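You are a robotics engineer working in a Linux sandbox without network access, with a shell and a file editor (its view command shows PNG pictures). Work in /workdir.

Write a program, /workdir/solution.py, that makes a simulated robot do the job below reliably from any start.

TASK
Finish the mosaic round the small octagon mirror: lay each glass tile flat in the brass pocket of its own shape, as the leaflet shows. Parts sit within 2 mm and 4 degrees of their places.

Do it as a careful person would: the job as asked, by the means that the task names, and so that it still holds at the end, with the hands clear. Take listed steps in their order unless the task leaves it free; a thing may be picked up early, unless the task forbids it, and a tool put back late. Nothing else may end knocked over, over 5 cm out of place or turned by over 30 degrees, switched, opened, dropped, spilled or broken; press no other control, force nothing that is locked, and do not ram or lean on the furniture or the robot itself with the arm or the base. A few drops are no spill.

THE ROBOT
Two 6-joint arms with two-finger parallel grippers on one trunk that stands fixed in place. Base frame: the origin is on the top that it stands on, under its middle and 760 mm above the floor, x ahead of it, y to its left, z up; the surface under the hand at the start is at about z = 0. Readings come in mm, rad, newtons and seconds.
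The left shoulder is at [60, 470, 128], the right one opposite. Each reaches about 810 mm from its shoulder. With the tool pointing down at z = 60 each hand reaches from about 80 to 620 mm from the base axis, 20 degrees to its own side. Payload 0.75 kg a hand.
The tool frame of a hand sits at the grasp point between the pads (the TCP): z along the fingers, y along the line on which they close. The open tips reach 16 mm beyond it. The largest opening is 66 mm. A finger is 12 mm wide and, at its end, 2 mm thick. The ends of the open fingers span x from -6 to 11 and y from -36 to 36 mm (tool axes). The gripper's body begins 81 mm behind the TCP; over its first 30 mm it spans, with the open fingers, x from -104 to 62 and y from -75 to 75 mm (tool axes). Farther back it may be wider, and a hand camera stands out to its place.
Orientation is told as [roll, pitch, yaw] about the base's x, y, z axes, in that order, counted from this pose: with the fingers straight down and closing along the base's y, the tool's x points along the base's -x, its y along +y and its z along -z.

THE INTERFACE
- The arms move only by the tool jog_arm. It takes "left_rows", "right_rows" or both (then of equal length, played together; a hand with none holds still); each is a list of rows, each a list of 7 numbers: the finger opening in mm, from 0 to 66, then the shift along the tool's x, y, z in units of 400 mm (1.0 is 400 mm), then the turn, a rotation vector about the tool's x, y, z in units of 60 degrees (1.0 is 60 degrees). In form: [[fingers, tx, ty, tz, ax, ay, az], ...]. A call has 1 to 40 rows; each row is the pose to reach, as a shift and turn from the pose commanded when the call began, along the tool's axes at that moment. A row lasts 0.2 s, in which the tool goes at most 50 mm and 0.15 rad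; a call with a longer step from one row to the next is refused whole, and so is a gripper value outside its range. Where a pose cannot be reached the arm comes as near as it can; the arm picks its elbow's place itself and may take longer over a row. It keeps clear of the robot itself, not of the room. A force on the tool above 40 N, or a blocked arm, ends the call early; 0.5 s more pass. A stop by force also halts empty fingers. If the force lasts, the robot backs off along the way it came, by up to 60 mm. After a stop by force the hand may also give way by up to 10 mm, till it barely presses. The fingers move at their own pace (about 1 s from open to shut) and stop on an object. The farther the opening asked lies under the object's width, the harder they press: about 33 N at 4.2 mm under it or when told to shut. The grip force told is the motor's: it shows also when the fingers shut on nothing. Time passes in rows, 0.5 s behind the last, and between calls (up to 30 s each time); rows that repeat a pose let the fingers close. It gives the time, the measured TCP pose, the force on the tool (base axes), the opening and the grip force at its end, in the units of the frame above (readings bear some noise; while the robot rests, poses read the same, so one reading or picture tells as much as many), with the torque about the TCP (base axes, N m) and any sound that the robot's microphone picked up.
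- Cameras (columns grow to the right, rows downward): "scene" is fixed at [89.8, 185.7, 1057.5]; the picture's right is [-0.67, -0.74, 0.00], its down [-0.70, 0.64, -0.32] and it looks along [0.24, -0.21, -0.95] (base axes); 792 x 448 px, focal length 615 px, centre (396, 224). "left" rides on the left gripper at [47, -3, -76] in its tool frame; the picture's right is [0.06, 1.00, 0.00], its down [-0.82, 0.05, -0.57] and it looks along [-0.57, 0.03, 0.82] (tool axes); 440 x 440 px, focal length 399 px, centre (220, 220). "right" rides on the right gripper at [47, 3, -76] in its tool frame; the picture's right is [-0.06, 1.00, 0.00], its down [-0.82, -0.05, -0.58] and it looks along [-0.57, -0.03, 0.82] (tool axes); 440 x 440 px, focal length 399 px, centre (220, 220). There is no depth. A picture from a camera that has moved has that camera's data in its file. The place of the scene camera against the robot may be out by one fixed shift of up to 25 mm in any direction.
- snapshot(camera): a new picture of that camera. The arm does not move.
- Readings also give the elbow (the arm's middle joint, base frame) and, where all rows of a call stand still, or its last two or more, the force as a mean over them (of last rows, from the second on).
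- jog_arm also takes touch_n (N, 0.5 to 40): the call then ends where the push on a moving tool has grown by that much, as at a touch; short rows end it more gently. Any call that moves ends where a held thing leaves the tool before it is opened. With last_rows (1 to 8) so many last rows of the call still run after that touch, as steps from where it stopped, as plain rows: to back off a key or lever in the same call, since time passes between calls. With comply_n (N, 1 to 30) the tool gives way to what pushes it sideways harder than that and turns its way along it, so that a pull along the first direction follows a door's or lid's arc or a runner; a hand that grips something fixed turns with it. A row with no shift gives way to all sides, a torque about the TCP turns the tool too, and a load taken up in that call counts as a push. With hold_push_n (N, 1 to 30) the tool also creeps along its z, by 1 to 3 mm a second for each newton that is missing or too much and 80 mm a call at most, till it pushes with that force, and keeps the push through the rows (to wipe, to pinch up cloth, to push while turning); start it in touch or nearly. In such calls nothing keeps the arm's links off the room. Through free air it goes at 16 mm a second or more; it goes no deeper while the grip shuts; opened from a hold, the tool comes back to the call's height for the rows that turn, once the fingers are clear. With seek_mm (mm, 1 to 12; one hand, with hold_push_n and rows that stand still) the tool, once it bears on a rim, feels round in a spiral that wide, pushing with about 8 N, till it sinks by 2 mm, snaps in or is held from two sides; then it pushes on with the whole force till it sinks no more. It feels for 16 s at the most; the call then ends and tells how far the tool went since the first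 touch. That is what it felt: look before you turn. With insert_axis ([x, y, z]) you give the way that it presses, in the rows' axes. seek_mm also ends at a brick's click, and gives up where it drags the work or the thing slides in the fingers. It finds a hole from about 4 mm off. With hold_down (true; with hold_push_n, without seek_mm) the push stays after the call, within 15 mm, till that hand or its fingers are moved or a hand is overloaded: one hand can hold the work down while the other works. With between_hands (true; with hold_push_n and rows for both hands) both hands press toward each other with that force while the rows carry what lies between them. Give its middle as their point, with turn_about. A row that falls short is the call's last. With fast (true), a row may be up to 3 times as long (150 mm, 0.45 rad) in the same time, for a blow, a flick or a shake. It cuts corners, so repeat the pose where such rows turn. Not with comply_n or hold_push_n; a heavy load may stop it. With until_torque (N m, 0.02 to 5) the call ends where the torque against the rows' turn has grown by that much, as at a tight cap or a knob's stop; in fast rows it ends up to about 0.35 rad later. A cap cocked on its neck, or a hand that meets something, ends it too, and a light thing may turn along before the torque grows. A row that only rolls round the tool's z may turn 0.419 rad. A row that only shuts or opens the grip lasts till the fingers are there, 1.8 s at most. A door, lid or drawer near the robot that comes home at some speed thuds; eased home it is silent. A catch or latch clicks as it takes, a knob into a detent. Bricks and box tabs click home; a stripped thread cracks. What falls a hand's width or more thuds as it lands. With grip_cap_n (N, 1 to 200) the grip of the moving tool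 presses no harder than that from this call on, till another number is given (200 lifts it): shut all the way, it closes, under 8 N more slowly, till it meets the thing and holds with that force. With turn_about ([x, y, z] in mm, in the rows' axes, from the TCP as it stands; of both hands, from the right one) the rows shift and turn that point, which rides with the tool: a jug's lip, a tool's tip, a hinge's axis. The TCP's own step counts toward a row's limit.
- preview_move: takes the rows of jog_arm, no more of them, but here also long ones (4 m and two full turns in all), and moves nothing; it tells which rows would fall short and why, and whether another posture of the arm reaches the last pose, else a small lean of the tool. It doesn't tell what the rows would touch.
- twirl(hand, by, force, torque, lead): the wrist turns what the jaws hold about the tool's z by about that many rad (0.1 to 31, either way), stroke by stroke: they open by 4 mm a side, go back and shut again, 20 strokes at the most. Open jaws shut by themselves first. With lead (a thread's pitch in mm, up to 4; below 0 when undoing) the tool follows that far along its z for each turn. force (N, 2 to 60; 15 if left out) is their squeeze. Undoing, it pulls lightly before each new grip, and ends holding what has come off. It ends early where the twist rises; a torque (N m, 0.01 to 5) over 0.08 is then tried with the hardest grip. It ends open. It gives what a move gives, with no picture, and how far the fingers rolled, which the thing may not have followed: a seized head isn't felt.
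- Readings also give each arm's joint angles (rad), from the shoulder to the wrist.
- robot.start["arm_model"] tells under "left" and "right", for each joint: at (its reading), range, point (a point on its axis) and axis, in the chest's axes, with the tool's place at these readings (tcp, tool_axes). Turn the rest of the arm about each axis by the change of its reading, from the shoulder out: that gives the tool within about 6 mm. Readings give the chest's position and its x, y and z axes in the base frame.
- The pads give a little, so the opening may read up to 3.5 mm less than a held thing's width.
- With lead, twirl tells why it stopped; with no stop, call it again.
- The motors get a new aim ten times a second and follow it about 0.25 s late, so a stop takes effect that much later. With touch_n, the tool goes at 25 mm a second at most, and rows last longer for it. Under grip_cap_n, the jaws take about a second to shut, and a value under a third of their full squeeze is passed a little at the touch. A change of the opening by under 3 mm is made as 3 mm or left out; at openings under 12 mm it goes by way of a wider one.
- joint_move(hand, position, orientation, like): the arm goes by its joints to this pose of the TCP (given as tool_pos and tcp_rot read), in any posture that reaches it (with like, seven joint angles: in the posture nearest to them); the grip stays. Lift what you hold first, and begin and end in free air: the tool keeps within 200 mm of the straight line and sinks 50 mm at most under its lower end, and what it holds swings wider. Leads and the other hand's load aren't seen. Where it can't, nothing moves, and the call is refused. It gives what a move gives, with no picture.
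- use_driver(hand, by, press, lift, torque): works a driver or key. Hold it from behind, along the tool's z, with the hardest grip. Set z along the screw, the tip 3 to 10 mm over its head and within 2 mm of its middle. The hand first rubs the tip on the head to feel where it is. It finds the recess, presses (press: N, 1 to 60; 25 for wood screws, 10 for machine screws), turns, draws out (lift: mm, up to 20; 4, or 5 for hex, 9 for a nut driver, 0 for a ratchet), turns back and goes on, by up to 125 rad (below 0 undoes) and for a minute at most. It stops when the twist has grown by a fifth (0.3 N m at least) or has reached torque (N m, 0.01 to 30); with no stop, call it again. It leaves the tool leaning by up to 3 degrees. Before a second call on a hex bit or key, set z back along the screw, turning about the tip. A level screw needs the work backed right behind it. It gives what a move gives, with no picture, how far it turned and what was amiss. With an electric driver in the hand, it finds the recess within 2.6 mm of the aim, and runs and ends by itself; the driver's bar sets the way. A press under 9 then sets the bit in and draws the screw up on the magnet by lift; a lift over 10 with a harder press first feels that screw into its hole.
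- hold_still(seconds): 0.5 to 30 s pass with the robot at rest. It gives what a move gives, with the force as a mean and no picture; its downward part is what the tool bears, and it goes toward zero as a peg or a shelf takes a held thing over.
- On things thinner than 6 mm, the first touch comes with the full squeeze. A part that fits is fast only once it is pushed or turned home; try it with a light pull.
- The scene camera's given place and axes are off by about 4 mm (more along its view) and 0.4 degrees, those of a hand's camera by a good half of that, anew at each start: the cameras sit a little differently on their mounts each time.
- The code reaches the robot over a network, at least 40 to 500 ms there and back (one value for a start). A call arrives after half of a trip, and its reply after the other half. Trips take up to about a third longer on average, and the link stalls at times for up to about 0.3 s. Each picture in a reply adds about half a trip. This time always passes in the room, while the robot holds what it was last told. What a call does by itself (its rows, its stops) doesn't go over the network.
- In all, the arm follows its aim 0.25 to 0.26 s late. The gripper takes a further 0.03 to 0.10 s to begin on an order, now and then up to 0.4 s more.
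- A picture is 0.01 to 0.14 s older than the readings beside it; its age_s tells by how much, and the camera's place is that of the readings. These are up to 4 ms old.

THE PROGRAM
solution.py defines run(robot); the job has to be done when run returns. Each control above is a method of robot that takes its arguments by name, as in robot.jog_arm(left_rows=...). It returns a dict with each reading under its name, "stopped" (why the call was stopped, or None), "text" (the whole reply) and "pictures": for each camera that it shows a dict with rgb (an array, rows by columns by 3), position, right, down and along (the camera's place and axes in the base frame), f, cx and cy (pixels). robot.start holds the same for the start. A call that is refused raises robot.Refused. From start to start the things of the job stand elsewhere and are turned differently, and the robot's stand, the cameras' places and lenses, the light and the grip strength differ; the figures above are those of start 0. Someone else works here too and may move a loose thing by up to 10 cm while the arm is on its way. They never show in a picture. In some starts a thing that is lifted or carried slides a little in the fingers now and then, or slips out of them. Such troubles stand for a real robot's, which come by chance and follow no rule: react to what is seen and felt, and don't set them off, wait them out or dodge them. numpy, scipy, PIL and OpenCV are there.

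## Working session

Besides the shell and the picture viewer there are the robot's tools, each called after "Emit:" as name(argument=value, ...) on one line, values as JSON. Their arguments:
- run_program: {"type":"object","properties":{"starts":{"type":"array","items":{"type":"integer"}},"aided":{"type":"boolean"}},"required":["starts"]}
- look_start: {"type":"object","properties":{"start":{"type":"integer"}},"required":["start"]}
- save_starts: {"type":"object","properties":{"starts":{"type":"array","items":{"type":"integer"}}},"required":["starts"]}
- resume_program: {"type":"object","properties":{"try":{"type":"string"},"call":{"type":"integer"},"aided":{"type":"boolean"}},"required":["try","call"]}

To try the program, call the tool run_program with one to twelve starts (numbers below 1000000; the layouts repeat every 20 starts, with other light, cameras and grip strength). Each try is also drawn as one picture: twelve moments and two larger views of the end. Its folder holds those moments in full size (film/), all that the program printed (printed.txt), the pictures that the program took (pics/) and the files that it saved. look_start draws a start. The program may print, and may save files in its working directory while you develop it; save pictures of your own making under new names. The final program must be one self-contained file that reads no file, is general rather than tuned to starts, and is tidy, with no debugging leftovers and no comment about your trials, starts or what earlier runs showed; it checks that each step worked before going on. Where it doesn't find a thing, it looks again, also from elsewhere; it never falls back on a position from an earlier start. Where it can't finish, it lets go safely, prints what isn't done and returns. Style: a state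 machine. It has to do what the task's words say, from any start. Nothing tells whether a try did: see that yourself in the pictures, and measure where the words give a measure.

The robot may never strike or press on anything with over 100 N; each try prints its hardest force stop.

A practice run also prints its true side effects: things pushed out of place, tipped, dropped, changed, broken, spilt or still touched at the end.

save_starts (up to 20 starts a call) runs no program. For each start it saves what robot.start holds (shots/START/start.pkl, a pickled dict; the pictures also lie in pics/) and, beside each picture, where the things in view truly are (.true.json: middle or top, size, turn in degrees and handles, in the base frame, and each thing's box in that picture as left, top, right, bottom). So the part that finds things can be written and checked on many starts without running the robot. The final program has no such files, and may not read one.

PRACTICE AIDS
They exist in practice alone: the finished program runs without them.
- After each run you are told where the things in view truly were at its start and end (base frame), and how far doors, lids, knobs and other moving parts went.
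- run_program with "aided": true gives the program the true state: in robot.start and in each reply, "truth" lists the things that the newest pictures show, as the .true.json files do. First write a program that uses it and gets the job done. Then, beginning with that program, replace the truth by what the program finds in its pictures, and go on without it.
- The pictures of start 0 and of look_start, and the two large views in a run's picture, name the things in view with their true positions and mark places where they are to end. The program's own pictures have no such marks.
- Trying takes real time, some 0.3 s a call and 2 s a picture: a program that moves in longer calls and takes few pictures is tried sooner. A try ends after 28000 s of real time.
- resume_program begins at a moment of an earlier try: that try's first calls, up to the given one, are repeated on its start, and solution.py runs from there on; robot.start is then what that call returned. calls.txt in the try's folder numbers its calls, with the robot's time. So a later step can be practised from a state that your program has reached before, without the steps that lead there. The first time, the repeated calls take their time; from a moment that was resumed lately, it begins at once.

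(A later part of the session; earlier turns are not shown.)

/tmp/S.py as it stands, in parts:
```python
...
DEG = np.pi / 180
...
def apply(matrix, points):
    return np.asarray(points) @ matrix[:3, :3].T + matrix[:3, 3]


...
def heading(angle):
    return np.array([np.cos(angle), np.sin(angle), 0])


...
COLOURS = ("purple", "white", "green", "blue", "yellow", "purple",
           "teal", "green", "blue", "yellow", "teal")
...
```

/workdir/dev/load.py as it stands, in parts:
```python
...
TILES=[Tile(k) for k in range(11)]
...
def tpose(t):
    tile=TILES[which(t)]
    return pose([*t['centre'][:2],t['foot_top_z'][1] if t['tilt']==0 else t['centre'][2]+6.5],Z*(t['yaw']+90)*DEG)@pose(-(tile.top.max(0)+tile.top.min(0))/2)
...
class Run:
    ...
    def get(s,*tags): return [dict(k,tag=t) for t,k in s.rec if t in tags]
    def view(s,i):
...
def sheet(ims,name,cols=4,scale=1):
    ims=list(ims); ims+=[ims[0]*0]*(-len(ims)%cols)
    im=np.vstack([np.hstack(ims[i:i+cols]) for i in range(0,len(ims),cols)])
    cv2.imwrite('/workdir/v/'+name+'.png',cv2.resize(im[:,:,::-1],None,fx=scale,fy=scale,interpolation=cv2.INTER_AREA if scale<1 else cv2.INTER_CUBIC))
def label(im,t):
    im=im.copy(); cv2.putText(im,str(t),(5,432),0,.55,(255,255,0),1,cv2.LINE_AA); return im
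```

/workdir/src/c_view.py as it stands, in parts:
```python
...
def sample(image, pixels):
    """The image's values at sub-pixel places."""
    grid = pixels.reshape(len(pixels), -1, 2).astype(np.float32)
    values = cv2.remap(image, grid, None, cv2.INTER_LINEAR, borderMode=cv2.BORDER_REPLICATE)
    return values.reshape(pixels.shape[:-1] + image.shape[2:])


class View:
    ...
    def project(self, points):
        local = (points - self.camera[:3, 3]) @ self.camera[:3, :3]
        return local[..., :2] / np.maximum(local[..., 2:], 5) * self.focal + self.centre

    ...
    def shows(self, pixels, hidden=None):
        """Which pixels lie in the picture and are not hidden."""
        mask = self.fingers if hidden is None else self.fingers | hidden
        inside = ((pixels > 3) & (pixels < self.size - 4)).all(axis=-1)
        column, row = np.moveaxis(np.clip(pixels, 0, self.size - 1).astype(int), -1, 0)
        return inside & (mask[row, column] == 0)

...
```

```bash
cd /workdir && cat src/c_view.py src/e_room.py
```

```text
# ---------------------------------------------------------------- pictures

# A finger's corners in the tool's axes, with y counted from its pad.
FINGER = np.array([(8.2, 1.6, 16.7), (7.3, -0.2, 15.2), (-1.4, 0, 15.9), (-22.5, 5.9, -43),
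                   (18, 26, -35), (-22.5, 45, -50)])
FINGER_OUTLINE = FINGER[[[4, 0], [1, 2], [2, 3]]]


def camera_pose(picture):
    axes = np.transpose([picture["right"], picture["down"], picture["along"]])
    return pose(picture["position"], Rotation.from_matrix(axes).as_rotvec())


def disc(radius):
    return cv2.getStructuringElement(cv2.MORPH_ELLIPSE, (2 * radius + 1,) * 2)


def sample(image, pixels):
    """The image's values at sub-pixel places."""
    grid = pixels.reshape(len(pixels), -1, 2).astype(np.float32)
    values = cv2.remap(image, grid, None, cv2.INTER_LINEAR, borderMode=cv2.BORDER_REPLICATE)
    return values.reshape(pixels.shape[:-1] + image.shape[2:])


class View:
    """A hand camera's picture, with the state of the arm when it was taken."""

    def __init__(self, arm, picture):
        self.arm = arm
        self.rgb = np.ascontiguousarray(picture["rgb"], np.uint8)
        self.focal = picture["f"]
        self.centre = np.array([picture["cx"], picture["cy"]]) - 0.5
        self.size = np.array(self.rgb.shape[1::-1])
        self.joints = arm.joints
        self.width = arm.width
        self.locate()

    def locate(self):
        """Work out the camera's pose and the fingers' mask by the present calibration."""
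        self.tool = self.arm.true_pose(self.joints)
        self.camera = self.tool @ self.arm.mount
        mask = self.blank()
        for side in (-1, 1):
            corners = apply(self.tool, (FINGER + Y * self.width / 2) * (1, side, 1))
            cv2.fillConvexPoly(mask, cv2.convexHull(self.project(corners).astype(np.int32)), 1)
        self.fingers = cv2.dilate(mask, disc(6 if self.arm.offsets.any() else 14))

    def blank(self):
        return np.zeros(self.rgb.shape[:2], np.uint8)

    def project(self, points):
        local = (points - self.camera[:3, 3]) @ self.camera[:3, :3]
        return local[..., :2] / np.maximum(local[..., 2:], 5) * self.focal + self.centre

    def point_at(self, pixels, height):
        """Where the rays through these pixels meet a level plane."""
        rays = ((pixels - self.centre) / self.focal) @ self.camera[:3, :2].T + self.camera[:3, 2]
        drop = (height - self.camera[2, 3]) / np.minimum(rays[..., 2:], -0.05)
        return self.camera[:3, 3] + rays * drop

    def shows(self, pixels, hidden=None):
        """Which pixels lie in the picture and are not hidden."""
        mask = self.fingers if hidden is None else self.fingers | hidden
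        inside = ((pixels > 3) & (pixels < self.size - 4)).all(axis=-1)
        column, row = np.moveaxis(np.clip(pixels, 0, self.size - 1).astype(int), -1, 0)
        return inside & (mask[row, column] == 0)

    def cover(self, placings, margin=0):
        """The mask of what these (tile, pose) pairs cover."""
        mask = self.blank()
        for tile, place in placings:
            top, foot = np.split(self.project(apply(place, tile.corners)).round().astype(np.int32), 2)
            for face in (top, *np.concatenate([edges_of(top), edges_of(foot)[:, ::-1]], axis=1)):
                cv2.fillPoly(mask, [face], 1)
        return cv2.dilate(mask, disc(margin))

    def steps_across(self, image, pieces, reach):
        """How the image changes from right to left across projected edge pieces.

        Gives the pieces' middles and normals, the offsets tried, and the changes.
        """
        start, end = np.moveaxis(self.project(pieces), 1, 0)
        normals = unit(end - start)[:, ::-1] * (1, -1)
        offsets = np.arange(-reach - 1.5, reach + 1.6, 0.5)
        along = start[:, None] + np.linspace(0, 1, 7)[:, None] * (end - start)[:, None]
        grid = along[:, :, None] + offsets[:, None] * normals[:, None, None]
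        profiles = sample(image, grid).mean(axis=1)
        return (start + end) / 2, normals, offsets[2:-2], profiles[:, 4:] - profiles[:, :-4]


@dataclass
class Matches:
    """Points on a thing's edges (its own axes) and the lines where a view shows them."""
    view: View
    points: np.ndarray
    pixels: np.ndarray
    normals: np.ndarray
    weights: np.ndarray

    def misses(self, place):
        seen = self.view.project(apply(place, self.points))
        return ((seen - self.pixels) * self.normals).sum(axis=1)

    def hits(self, place, tolerance):
        """How many of the points are borne out by the picture."""
        return (self.weights * (abs(self.misses(place)) < tolerance)).sum()


def best_peaks(strength, offsets):
    """Each row's best peak, nearer ones being preferred: its offset and height."""
    middle = strength[:, 1:-1]
    peaks = middle * ((middle >= strength[:, :-2]) & (middle >= strength[:, 2:]))
    index = (peaks * np.exp(-(offsets[1:-1] / offsets[-1]) ** 2)).argmax(axis=1)
    rows = np.arange(len(strength))
    before, peak, after = (strength[rows, index + i] for i in range(3))
    fine = np.clip((before - after) / np.minimum(2 * (before + after) - 4 * peak, -1e-6), -1, 1)
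    return offsets[index + 1] + fine * (offsets[1] - offsets[0]), peaks[rows, index]


def slopes(function, place):
    """A function's value at a pose, and its slopes for small motions of that pose."""
    value = function(place)
    nudged = [function(place @ pose(step[:3], step[3:])) for step in np.eye(6) * 1e-4]
    return value, (np.array(nudged) - value).T / 1e-4


def adjust(place, matches, tolerance, doubt):
    """Fit a pose to matches, robustly; doubt(pose) gives prior residuals in sigmas."""
    weights = np.concatenate([match.weights for match in matches]) / (0.5 * tolerance) ** 2
    for _ in range(2):
        miss, slope = slopes(lambda p: np.concatenate([m.misses(p) for m in matches]), place)
        prior, prior_slope = slopes(doubt, place)
        weighted = slope.T * weights / (1 + (miss / tolerance) ** 2) ** 2
        step = -np.linalg.solve(weighted @ slope + prior_slope.T @ prior_slope,
                                weighted @ miss + prior_slope.T @ prior)
        place = place @ pose(step[:3], step[3:])
    return place


def near(expected, sigmas):
    """A prior that holds a pose near this one: three sigmas in mm, three in degrees."""
    back, scale = inv(expected), np.multiply(sigmas, [1, 1, 1, DEG, DEG, DEG])
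    return lambda place: parts(back @ place) / scale


# ---------------------------------------------------------------- seeing the frame


def brass_image(view):
    """An image in which brass is bright, whether it glares or lies in shadow."""
    red, _, blue = cv2.split(view.rgb.astype(np.float32))
    return np.sqrt(np.maximum(red - 0.5 * np.minimum(blue, 100), 0) + 10)


def match_frame(view, image, place, reach, hidden=None):
    pieces = BRASS_EDGES[view.shows(view.project(apply(place, BRASS_EDGES)), hidden).all(axis=1)]
    if len(pieces) < 12:
        return None
    middles, normals, offsets, steps = view.steps_across(image, apply(place, pieces), reach)
    offset, height = best_peaks(np.maximum(steps, 0), offsets)
    return Matches(view, pieces.mean(axis=1), middles + normals * offset[:, None], normals,
                   np.clip(2 * height - 0.6, 0, 1))


def fit_frame(view, guess, sigmas, reaches, hidden=None):
    """Fit the brass edges to a view; gives the frame's pose and the matches, if any."""
    image, place, matches = brass_image(view), guess, None
    for reach in reaches:
        matches = match_frame(view, image, place, reach, hidden)
        if matches is None:
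            break
        place = adjust(place, [matches], reach / 2.5, near(guess, sigmas))
    return place, matches


def spot_frame(view, yaws, scales=(1.0,)):
    """Search a view for the pattern of brass strips; gives a score and a rough pose."""
    cell, cells, stamp = 3.0, 170, 90
    middle = view.point_at(view.centre - (0, 30), BOARD_HEIGHT + FRAME_HEIGHT)
    spread = (np.arange(cells) - (cells - 1) / 2) * cell
    pixels = view.project(middle + spread[:, None] * X + spread[:, None, None] * Y)
    plan = sample(cv2.GaussianBlur(brass_image(view), (0, 0), 1.2), pixels)
    strips = np.minimum(cv2.morphologyEx(plan, cv2.MORPH_TOPHAT, disc(2)), 3)
    strips = cv2.GaussianBlur(strips, (0, 0), 0.8) - cv2.GaussianBlur(strips, (0, 0), 3)
    strips *= view.shows(pixels)
    found = []
    for yaw, scale in itertools.product(yaws, scales):
        spots = apply(turned(Z * yaw), BRASS_EDGES.mean(axis=1)) * scale / cell + stamp / 2
        pattern = np.zeros((stamp, stamp), np.float32)
        np.add.at(pattern, (spots[:, 1].astype(int), spots[:, 0].astype(int)), 1)
        _, score, _, corner = cv2.minMaxLoc(cv2.matchTemplate(strips, pattern, cv2.TM_CCORR))
        centre = middle + np.r_[np.subtract(corner, (cells - stamp) / 2) * cell, 0]
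        eye = view.camera[:3, 3]
        found.append((score, pose(eye + (centre - eye) / scale, Z * yaw)))
    return max(found, key=lambda entry: entry[0])


def measure_frame(view, guess):
    """The frame's pose by this view alone, or None if too few edges bear it out."""
    place, matches = fit_frame(view, guess, (30, 30, 30, 8, 8, 8), (12, 10, 7, 5, 3, 2.5, 2.5))
    if matches is None or matches.hits(place, 1.2) < max(110, 0.55 * len(matches.points)):
        return None
    return place


def mount_by_fingers(views):
    """The camera's place on the hand, from the fingers' outline in an arm's views."""
    view = views[0]
    image = -np.log(np.mean([other.rgb.mean(axis=2) for other in views], axis=0, dtype=np.float32) + 10)
    outline = FINGER_OUTLINE + Y * view.width / 2
    pieces = cut_up(np.concatenate([outline, outline[:, ::-1] * (1, -1, 1)]), 3.0, 1.0)
    tool = view.tool
    for reach in (20, 14, 8, 4, 3):
        shown = pieces[(view.project(apply(tool, pieces)) // view.size == 0).all(axis=(1, 2))]
        middles, normals, offsets, steps = view.steps_across(image, apply(tool, shown), reach)
        offset, height = best_peaks(np.maximum(steps, 0), offsets)
        matches = Matches(view, shown.mean(axis=1), middles + normals * offset[:, None], normals,
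                          np.clip(5 * height, 0, 1))
        tool = adjust(tool, [matches], reach / 2, near(view.tool, (3, 3, 3, 0.05, 0.05, 0.05)))
    return inv(tool) @ view.camera


def calibrate(arms, sightings):
    """Find each arm's joint offsets, camera mount and footing from views of the frame.

    A sighting is a view and the frame's pose in that camera's axes. Gives the frame's
    pose and the typical error that is left.
    """
    first, seen = sightings[0]
    rough = first.camera @ seen
    level = pose([*rough[:2, 3], BOARD_HEIGHT + FRAME_HEIGHT], Z * yaw_of(rough))
    tips = [apply(inv(mount_by_fingers([view for view, _ in sightings if view.arm is arm])), FINGERTIPS)
            for arm in arms]
    per_arm = np.r_[DEG * np.array([1.5, 0.5, 0.5, 4, 2, 3]),
                    2, 2, 2, [0.2 * DEG] * 3, 4, 4, 1, 0.4 * DEG, 0.4 * DEG, 0]
    sigmas = np.r_[50, 50, 0.3, 10 * DEG, np.tile(per_arm, len(arms))]
    noise = np.array([0.25, 0.25, 0.4, 0.15 * DEG, 0.15 * DEG, 0.1 * DEG])

    def unpack(unknowns):
        values = unknowns * sigmas
        for arm, own in zip(arms, np.split(values[4:], len(arms))):
            arm.offsets = own[:6]
            arm.mount = arm.told_mount @ pose(own[6:9], own[9:12])
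            arm.footing = pose(own[12:15]) @ turned(own[15:], arm.shoulder)
        return level @ pose(values[:3], Z * values[3])

    def errors(unknowns):
        back = inv(unpack(unknowns))
        return np.array([parts(back @ view.arm.true_pose(view.joints) @ view.arm.mount @ frame)
                         for view, frame in sightings])

    def residuals(unknowns):
        misses = (errors(unknowns) / noise).ravel()
        at_tips = [(apply(inv(arm.mount), FINGERTIPS) - tip) / 0.4 for arm, tip in zip(arms, tips)]
        misses = np.concatenate([misses, *at_tips])
        return np.r_[misses / (1 + (misses / 3) ** 2) ** 0.25, unknowns]

    best = least_squares(residuals, np.zeros(len(sigmas)), max_nfev=40).x
    return unpack(best), np.median(norm(errors(best)[:, :3], axis=1))


# ---------------------------------------------------------------- room to move

# Points on the outside of the gripper's body and of its camera bracket.
GRIPPER = np.array([(x, side * y, z) for side in (-1, 1) for z in (-81, -120, -160) for x, y in
                    ((35, 75), (0, 75), (-35, 75), (-70, 30), (-106, 25), (62, 15), (48, 45))]
                   + [(x, side * 60, -35) for side in (-1, 1) for x in (-15, 20)])
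LEAFLET_LEAN = 30 * DEG


class Room:
    """Where the frame, the leaflet and the robot's own posts stand."""

    def __init__(self, arms):
        self.posts = [(np.zeros(2), 35.0)] + [(arm.shoulder[:2], 60.0) for arm in arms]
        self.frame = None
        self.leaflet = None

    def clearance(self, tool):
        """The gap between the gripper's body and the nearest tall thing."""
        points = apply(tool, GRIPPER)
        gaps = [norm(points[:, :2] - foot, axis=1).min() - radius for foot, radius in self.posts]
        if self.leaflet is not None:
            foot, half_width = self.leaflet
            x, y, z = apply(inv(foot), points).T
            before = z * np.sin(LEAFLET_LEAN) - x * np.cos(LEAFLET_LEAN)
            gaps.append(np.maximum(before, abs(y) - half_width).min())
        return min(gaps)

    def viewpoint(self, arm, point, distance, yaw=None, pitch=15 * DEG):
        """A free pose of the tool from which its camera sees a point between the fingers."""
        target = apply(arm.mount, unit(np.array([0, -0.12, 1])) * distance)
        twist = arm.joints[5]
        options = []
        for turn, lean, roll in itertools.product(range(0, 360, 15), (-15, 0, 15, 28), (-12, 0, 12)):
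            tool = (pose(point, Z * turn * DEG) @ turned(np.array([roll, lean, 0]) * DEG)
                    @ DOWNWARD @ pose(-target))
            swing = arm.joints_for(tool)[5] - twist if yaw is None else 3 * wrapped(turn * DEG - yaw)
            options.append((0.2 * abs(swing) + abs(lean * DEG - pitch) + abs(roll) * DEG, tool))
        for _, tool in sorted(options, key=lambda option: option[0]):
            if arm.reaches(tool, 0.1) and self.clearance(tool) > 30 and tool[2, 3] > 75:
                return tool
        return None
```

```bash
cd /workdir && cat dev/collect.py dev/rec.py dev/load.py
```

```text
def run(robot):
    np.set_printoptions(precision=2,suppress=True,linewidth=200)
    arms=[Arm(robot,s) for s in ('left','right')]; room=Room(arms); tiles=[Tile(k) for k in range(11)]
    def park(a): a.move(raised(a.tool,max(0,90-a.tool[2,3])),pose([300,a.shoulder[1]*0.8,170])@DOWNWARD); a.renew_aim()
    for a in arms: park(a)
    survey=[]
    for a in arms:
        s=np.sign(a.shoulder[1])
        for x,y in [(480,440),(480,290),(480,140),(470,0),(320,0),(150,0),(160,150),(320,150),(320,290),(180,300),(300,440)]:
            t=room.viewpoint(a,np.array([x,s*y,22.]),300)
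            if t is None: print('no view',x,y); continue
            a.move(t); survey.append(a.look()); note('survey',index=survey[-1].index)
        park(a)
    found=sorted([(*spot_frame(v,np.arange(0,360,3)*DEG),v) for v in survey],key=lambda e:-e[0])
    print([round(f[0]) for f in found])
    for sc,g,v in found[:6]:
        fr=measure_frame(v,g)
        if fr is not None: break
    print('frame',parts(fr)); sight=[]; room.frame=pose([*fr[:2,3],27.5],Z*yaw_of(fr))
    room.leaflet=(pose([533.5,0,0]),270)
    for a in arms:
        out=np.arctan2(*(room.frame[:2,3]-a.shoulder[:2])[::-1])
        for dy,dist,pitch in [(-130,210,0),(-85,240,28),(-40,200,0),(0,260,15),(40,190,28),(85,240,0),(130,200,15)]:
            t=room.viewpoint(a,room.frame[:3,3],dist,out+dy*DEG,pitch*DEG)
            if t is None: print('no calview'); continue
            a.move(t); v=a.look()
            fr=measure_frame(v,spot_frame(v,yaw_of(room.frame)+np.arange(-14,15,2)*DEG,(.94,1,1.06))[1])
            note('cal',index=v.index,fr=fr)
            if fr is None: print('cal fail',v.index)
            else: sight.append((v,inv(v.camera)@fr))
        park(a)
    room.frame,err=calibrate(arms,sight); print('cal',parts(room.frame)*[1,1,1,57,57,57],err)
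    note('calibrated',frame=room.frame,arms={a.side:(a.offsets,a.mount,a.footing) for a in arms})
    truth={}
    t=next(t for t in sight[0][0].truth if 'octagon' in t['name']); gauge=room.frame@inv(pose([*t['centre'][:2],27.5],Z*(t['yaw']+90)*DEG)@pose([-8,0,0]))
    for v in survey:
        for t in v.truth:
            for tile in tiles:
                if t['name'].startswith(tile.colour) and abs(np.array(t['size'][:2])-np.ptp(tile.top,axis=0)[1::-1]).max()<1.5: truth[tile.number]=t
    print('seen',sorted(truth))
    last=None
    for k in LEAFLET_ORDER:
        tile=tiles[k]; t=truth.get(k)
        if t is None: continue
        tile.pose=pose([*t['centre'][:2],t['foot_top_z'][1] if t['tilt']==0 else t['centre'][2]+6.5],Z*(t['yaw']+90)*DEG)@pose(-(tile.top.max(0)+tile.top.min(0))/2)
        tile.pose=gauge@tile.pose
        opts=[]
        for a,g,flip,pitch in itertools.product(arms,tile.grips,(0,np.pi),(0,-10,10,-20,20)):
            G=g@pose(-Z*7.5,Z*flip)@turned(Y*pitch*DEG)@DOWNWARD@pose(-FINGERTIPS)
            P=tile.pose@G; Q=room.frame@tile.seat@G
            if a.reaches(raised(P,45),.02) and room.clearance(P)>12: opts.append((abs(pitch)+100*(not a.reaches(raised(Q,25),.02))-a.joints_for(Q)[2],a,P,Q))
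        if not opts: print(k,'no grasp'); continue
        c,a,P,Q=min(opts,key=lambda o:o[0])
        if last is not None and last is not a: park(last)
        last=a
        def look(tag): v=a.look(); note(tag,index=v.index,k=k,hold=inv(P)@tile.pose); return v
        try:
            a.opening=OPEN
            vp=room.viewpoint(a,tile.pose[:3,3],200,yaw_of(P@DOWNWARD)+0.7)
            if vp is not None: a.move(vp); look('far')
            a.move(raised(P,40)); look('pre')
            if t['tilt']>0 or c>50: a.move(raised(P,45)); print(k,'skip'); continue
            a.opening=56; a.move(P,shift=12); a.settle(P,1.0); look('at'); P0=P; P=a.tool; P=P@pose([0,(inv(P)@P0)[1,3],0]); Q=Q@inv(P0)@P
            a.grip(SHUT); w=a.width
            a.move(raised(P,42),shift=15); look('held')
            a.move(raised(Q,25)); look('hover')
            a.move(raised(Q,7),shift=8); a.settle(raised(Q,7),0.6); look('low')
            a.follow(a.line(raised(Q,7),raised(Q,-1),2)); look('in'); print(k,a.side,w,parts(a.tool@inv(Q))[3:]/DEG,(a.tool-Q)[:3,3],a.force)
            a.grip(52); a.move(raised(Q,25),shift=12); look('after')
            a.opening=OPEN
            vp=room.viewpoint(a,(room.frame@tile.seat)[:3,3],150,yaw_of(Q@DOWNWARD)+0.9)
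            if vp is not None: a.move(vp); look('after2')
        except Interrupted as e:
            print(k,'interrupted',e); a.opening=OPEN; park(a)
    park(last)


# ---- practice-only recording
import pickle, time, traceback
REC = []
def note(tag, **kw):
    REC.append((tag, kw))
_look = Arm.look
_count = [0]
def _rec_look(self):
    reply = {}
    snap = self.robot.snapshot
    class P:
        Refused = self.robot.Refused
        def snapshot(_, **kw):
            reply.update(snap(**kw)); return reply
    real = self.robot; self.robot = P()
    try: view = _look(self)
    finally: self.robot = real
    view.index = _count[0]; _count[0] += 1; view.truth = reply.get('truth')
    note('view', index=view.index, side=self.side, picture={k: v for k, v in reply['pictures'][self.side].items() if k != 'rgb'},
         width=self.width, truth=view.truth, offsets=self.offsets.copy(), mount=self.mount.copy(), footing=self.footing.copy())
    return view
Arm.look = _rec_look
_follow = Arm.follow
def _rec_follow(self, poses, learning=0.0):
    q0 = self.joints
    _follow(self, poses, learning)
    note('follow', side=self.side, goal=poses[-1], tool=self.tool, q0=q0, qg=self.joints_for(poses[-1]), q=self.joints, n=len(poses), learning=learning, trim=self.trim.copy(), force=self.force)
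Arm.follow = _rec_follow
_read = Arm.read
def _rec_read(self, reply):
    _read(self, reply); self.force = reply[self.side + '_contact_force']; self.time = reply['time']
    odd = {k: v for k, v in reply.items() if not any(s in k for s in ('tool_pos', 'tcp_rot', 'force', 'moment', 'grip_width', 'joint angles', 'elbow', 'chest', 'allow a turn')) and k not in ('text', 'time', 'truth', 'pictures', 'arm_model') and v}
    if odd: print('   odd', reply['time'], odd)
Arm.read = _rec_read
_run = run
def run(robot):
    note('start', start={k: ({c: {a: b for a, b in p.items() if a != 'rgb'} for c, p in v.items()} if k == 'pictures' else v) for k, v in robot.start.items()})
    try: _run(robot)
    except Exception: print(traceback.format_exc())
    pickle.dump(REC, open('rec.pkl', 'wb'))
    print('cpu', round(time.process_time()))
import sys,glob,pickle,re,types,os
import numpy as np, cv2
np.set_printoptions(precision=2,suppress=True,linewidth=200)
S=types.ModuleType('S'); sys.modules['S']=S
src=''.join(open(f).read() for f in sorted(glob.glob('/workdir/src/*.py')))
open('/tmp/S.py','w').write(src)
exec(compile(src,'/tmp/S.py','exec'),S.__dict__)
from S import *
TILES=[Tile(k) for k in range(11)]
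def which(t):
    for tile in TILES:
        if t['name'].startswith(tile.colour+' glass') and abs(np.array(t['size'][:2])-np.ptp(tile.top,axis=0)[1::-1]).max()<1.5: return tile.number
def tpose(t):
    tile=TILES[which(t)]
    return pose([*t['centre'][:2],t['foot_top_z'][1] if t['tilt']==0 else t['centre'][2]+6.5],Z*(t['yaw']+90)*DEG)@pose(-(tile.top.max(0)+tile.top.min(0))/2)
def fpose(t): return pose([*t['centre'][:2],27.5],Z*(t['yaw']+90)*DEG)@pose([-8,0,0])
def pd(M): return parts(M)/[1,1,1,DEG,DEG,DEG]
class Run:
    def __init__(s,name):
        s.name=name; s.dir='/workdir/runs/'+name; s.rec=pickle.load(open(s.dir+'/rec.pkl','rb'))
        class R: start=s.rec[0][1]['start']
        s.arms={h:Arm(R,h) for h in ('left','right')}
        s.files=sorted([f for f in glob.glob(s.dir+'/pics/*.png') if not os.path.basename(f).startswith('000_')],key=lambda f:int(os.path.basename(f).split('_')[0]))
        s.meta=s.get('view'); s.cal=(s.get('calibrated') or [None])[0]
    def get(s,*tags): return [dict(k,tag=t) for t,k in s.rec if t in tags]
    def view(s,i):
        m=s.meta[i]; a=s.arms[m['side']]
        a.offsets,a.mount,a.footing=(*s.cal['arms'][m['side']],np.eye(4))[:3] if s.cal else (np.zeros(6),a.told_mount,np.eye(4))
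        a.told=camera_pose(m['picture'])@inv(a.told_mount); a.width=m['width']
        assert m['side'] in s.files[i]
        v=View(a,dict(m['picture'],rgb=cv2.imread(s.files[i])[:,:,::-1])); v.index=i; v.truth=m['truth']
        v.tiles={which(t):t for t in (m['truth'] or []) if 'glass tile' in t['name']}
        v.frame=next((fpose(t) for t in (m['truth'] or []) if 'octagon' in t['name']),None)
        return v
def sheet(ims,name,cols=4,scale=1):
    ims=list(ims); ims+=[ims[0]*0]*(-len(ims)%cols)
    im=np.vstack([np.hstack(ims[i:i+cols]) for i in range(0,len(ims),cols)])
    cv2.imwrite('/workdir/v/'+name+'.png',cv2.resize(im[:,:,::-1],None,fx=scale,fy=scale,interpolation=cv2.INTER_AREA if scale<1 else cv2.INTER_CUBIC))
def label(im,t):
    im=im.copy(); cv2.putText(im,str(t),(5,432),0,.55,(255,255,0),1,cv2.LINE_AA); return im
```

```bash
cd /workdir && cat > dev/t13.py <<'E'
from load import *
for n in ['005_start22','005_start39']:
    r=Run(n)
    ims=[label(r.view(e['index']).rgb,e['index']) for e in r.get('survey')]
    sheet(ims,'sv_'+n,6,0.7)
print(r.view(3).truth[:3])
E
cd dev && python t13.py
```

```text
[{'name': 'small octagon mirror', 'centre': [338.0, 0.0, 18.0], 'size': [224.0, 240.0, 18.0], 'yaw': -90.0, 'tilt': 0, 'foot_top_z': [9.0, 28.0]}, {'name': 'blue glass tile', 'centre': [436.0, -220.0, 16.0], 'size': [51.0, 58.0, 13.0], 'yaw': -151.0, 'tilt': 0, 'foot_top_z': [9.0, 22.0]}, {'name': 'yellow glass tile', 'centre': [337.0, 402.0, 16.0], 'size': [54.0, 53.0, 13.0], 'yaw': 169.0, 'tilt': 0, 'foot_top_z': [9.0, 22.0]}]
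```

View /workdir/v/sv_005_start22.png

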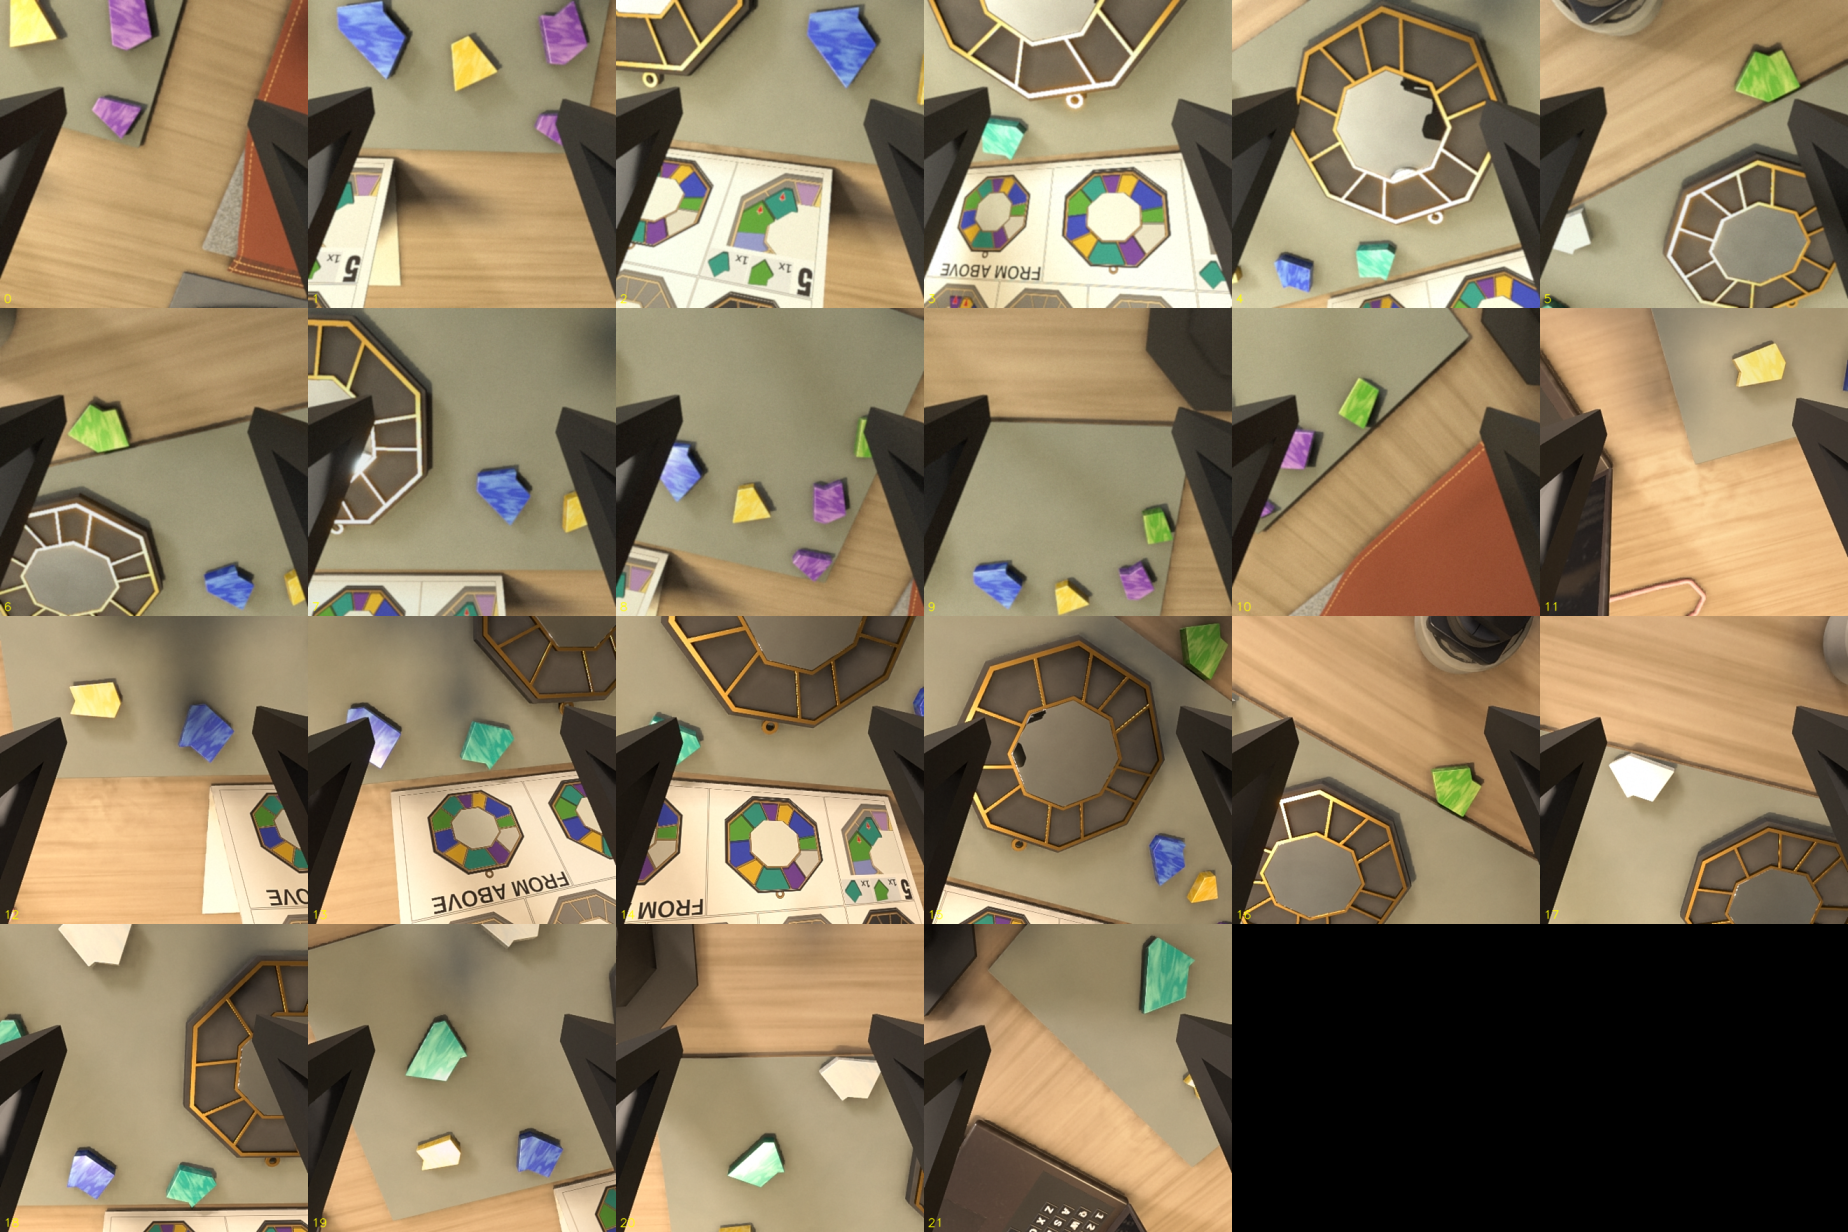

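View /workdir/v/sv_005_start39.png

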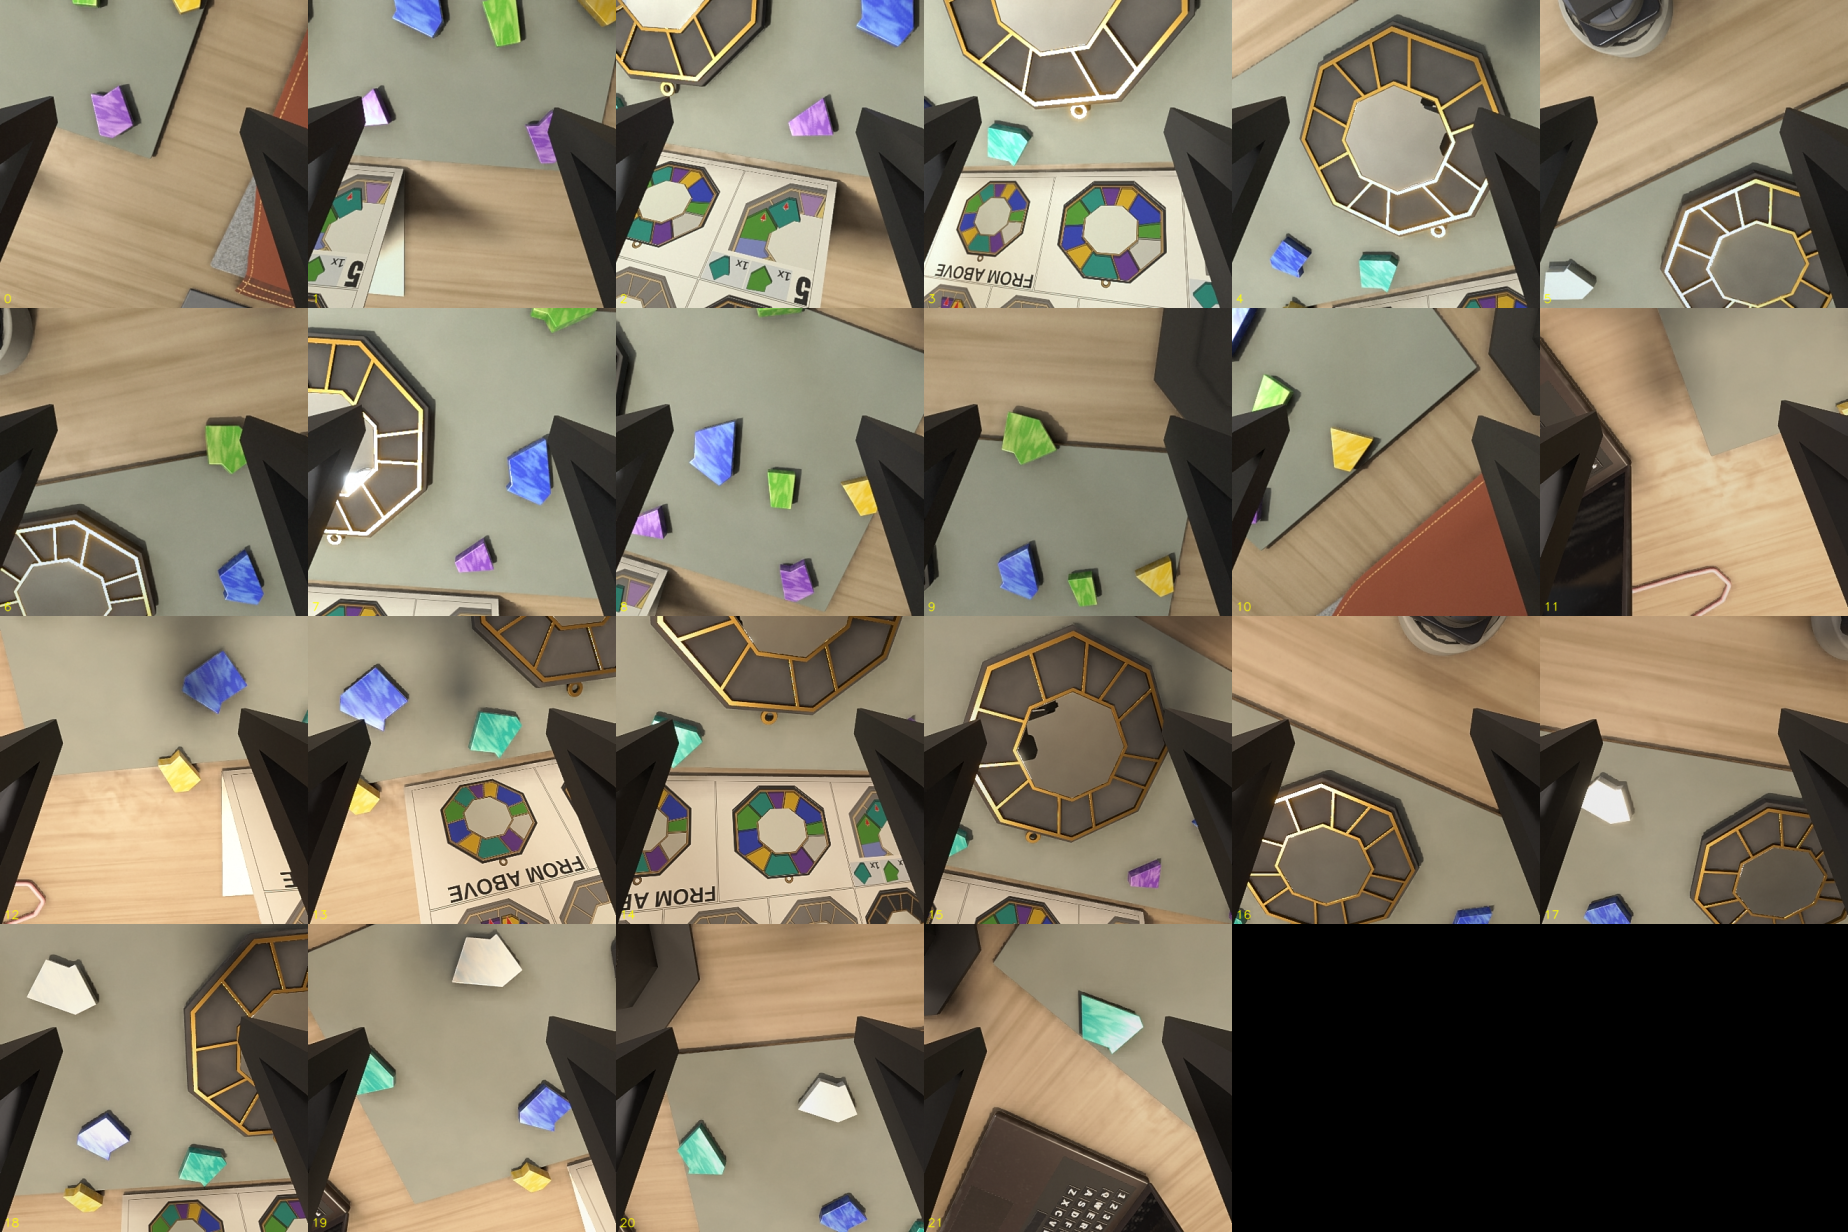

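```bash
cd /workdir && cat > dev/t13.py <<'E'
from load import *
r=Run('005_start23')
ims=[]
for k in [10,8,0,4,7]:
    es=[e for e in r.get('far','pre','at','held','low','after','after2') if e['k']==k]
    if len(es)==7: ims+=[label(r.view(e['index']).rgb,(k,e['tag'])) for e in es]
sheet(ims,'a',7,0.64)
E
cd dev && python t13.py
```

```text
(no output)
```

View /workdir/v/a.png

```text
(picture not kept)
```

```bash
cd /workdir && cat >> dev/load.py <<'E'

GOOD=['005_start%d'%n for n in (22,23,25,26,32,39)]
def gauge(r):
    if not hasattr(r,'g'): r.g=r.cal['frame']@inv(r.view(r.get('cal')[0]['index']).frame)
    return r.g
E
cat > dev/t13.py <<'E'
from load import *
import collections
data=collections.defaultdict(list)
for n in GOOD+['004_start21']:
    r=Run(n); g=gauge(r); F=r.cal['frame']
    ring=apply(F,[heading(a)*135-Z*18.5 for a in np.arange(0,360,3)*DEG])
    board={}
    for side in ('left','right'):
        cs=[]
        for e in r.get('cal'):
            v=r.view(e['index'])
            if v.arm.side!=side: continue
            px=v.project(ring); px=px[v.shows(px)]
            if len(px): cs.append(np.median(sample(v.rgb,px),axis=0))
        board[side]=np.median(cs,axis=0); print(n,side,board[side],np.array(cs)[:,1])
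    for e in r.get('survey','far','pre','after','after2'):
        v=r.view(e['index']); im=v.rgb.astype(np.float32)*board[v.arm.side].mean()/board[v.arm.side]
        hsv=cv2.cvtColor((im/255).astype(np.float32),cv2.COLOR_RGB2HSV)
        for k,t in v.tiles.items():
            if k is None or t['tilt']: continue
            px=v.project(apply(g@tpose(t),np.r_[TILES[k].top*.5,TILES[k].top*.25])); px=px[v.shows(px)].astype(int)
            data[COLOURS[k]]+=list(hsv[px[:,1],px[:,0]])
        for name,pts in (('wood',[(150,y,0) for y in range(-300,300,40)]+[(570,y,0) for y in (-400,-350,350,400)]),('board',ring[::15])):
            px=v.project(np.array(pts,float)); px=px[v.shows(px)].astype(int); data[name]+=list(hsv[px[:,1],px[:,0]])
im=np.full((900,900,3),255,np.uint8)
col=dict(purple=(160,0,200),white=(0,0,0),green=(0,180,0),blue=(0,0,255),yellow=(230,190,0),teal=(0,190,190),wood=(200,80,40),board=(150,150,150))
for c,d in data.items():
    d=np.array(d); print(c,len(d),'h',np.percentile(d[:,0],[2,10,50,90,98]),'s',np.percentile(d[:,1],[2,10,50,90,98]),'v',np.percentile(d[:,2],[2,10,50,90]))
    for h,s,_ in d: cv2.circle(im,(int(450+450*s*np.cos(h*DEG)),int(450-450*s*np.sin(h*DEG))),1,col[c],-1)
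sheet([im],'a',1)
E
cd dev && python t13.py
```

```text
005_start22 left [163. 154. 116.] [143.  165.  163.5 164.  154.  145.  136. ]
005_start22 right [148.  130.   95.5] [154.  135.  128.  130.  118.   99.  135.5]
005_start23 left [167. 152. 122.] [152.  147.5 171.5 157.5 150.5 153.  138. ]
005_start23 right [152.5 139.  108. ] [170. 147. 136. 141. 131. 111. 139.]
005_start25 left [150. 128.  94.] [137.  134.  133.  125.5 128.  126.  113. ]
005_start25 right [144. 131. 105.] [131.  145.  138.  137.  120.5 107.5 116. ]
005_start26 left [175. 165. 133.] [157.5 165.  184.  176.  177.  148.5 155. ]
005_start26 right [192.5 181.  145.5] [196.5 192.5 181.  167.5 168.  161.  184. ]
005_start32 left [184. 164. 135.] [146. 167. 167. 169. 164. 147. 139.]
005_start32 right [167. 147. 116.] [166. 170. 147. 155. 144. 110. 141.]
005_start39 left [157. 156. 137.] [154.5 156.  175.  177.  181.  148.  148.5]
005_start39 right [149.  140.5 118. ] [154.  153.  150.  125.  127.  115.  140.5]
004_start21 left [165. 149. 122.] [149.5 135.  148.  163.  149.  149.  134. ]
004_start21 right [178. 152. 118.] [168.  159.  152.  125.5 139.  107.  162. ]
blue 1955 h [221.8  226.64 230.44 233.91 235.51] s [0.3  0.5  0.63 0.73 0.79] v [0.5  0.75 1.01 1.19]
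yellow 998 h [ 43.68  45.71  56.05 156.01 228.01] s [0.09 0.18 0.45 0.74 0.82] v [0.52 0.67 0.88 0.98]
teal 1471 h [179.04 180.83 184.51 201.6  226.84] s [0.25 0.36 0.51 0.68 0.77] v [0.39 0.54 0.84 1.09]
purple 1513 h [239.38 262.57 266.44 270.53 271.63] s [0.27 0.41 0.5  0.6  0.65] v [0.49 0.6  0.83 0.99]
white 348 h [207.76 212.67 225.9  232.69 250.33] s [0.06 0.09 0.18 0.25 0.35] v [0.56 0.83 1.03 1.19]
green 1034 h [ 86.05  89.9   96.25 103.95 223.97] s [0.21 0.37 0.52 0.61 0.64] v [0.38 0.54 0.73 0.93]
wood 724 h [  9.15  17.26  24.82 120.61 345.86] s [0.04 0.1  0.19 0.26 0.49] v [0.28 0.43 0.66 0.82]
board 670 h [ 20.7   40.13 214.26 245.96 322.28] s [0.   0.01 0.04 0.1  0.2 ] v [0.32 0.43 0.56 0.7 ]
```

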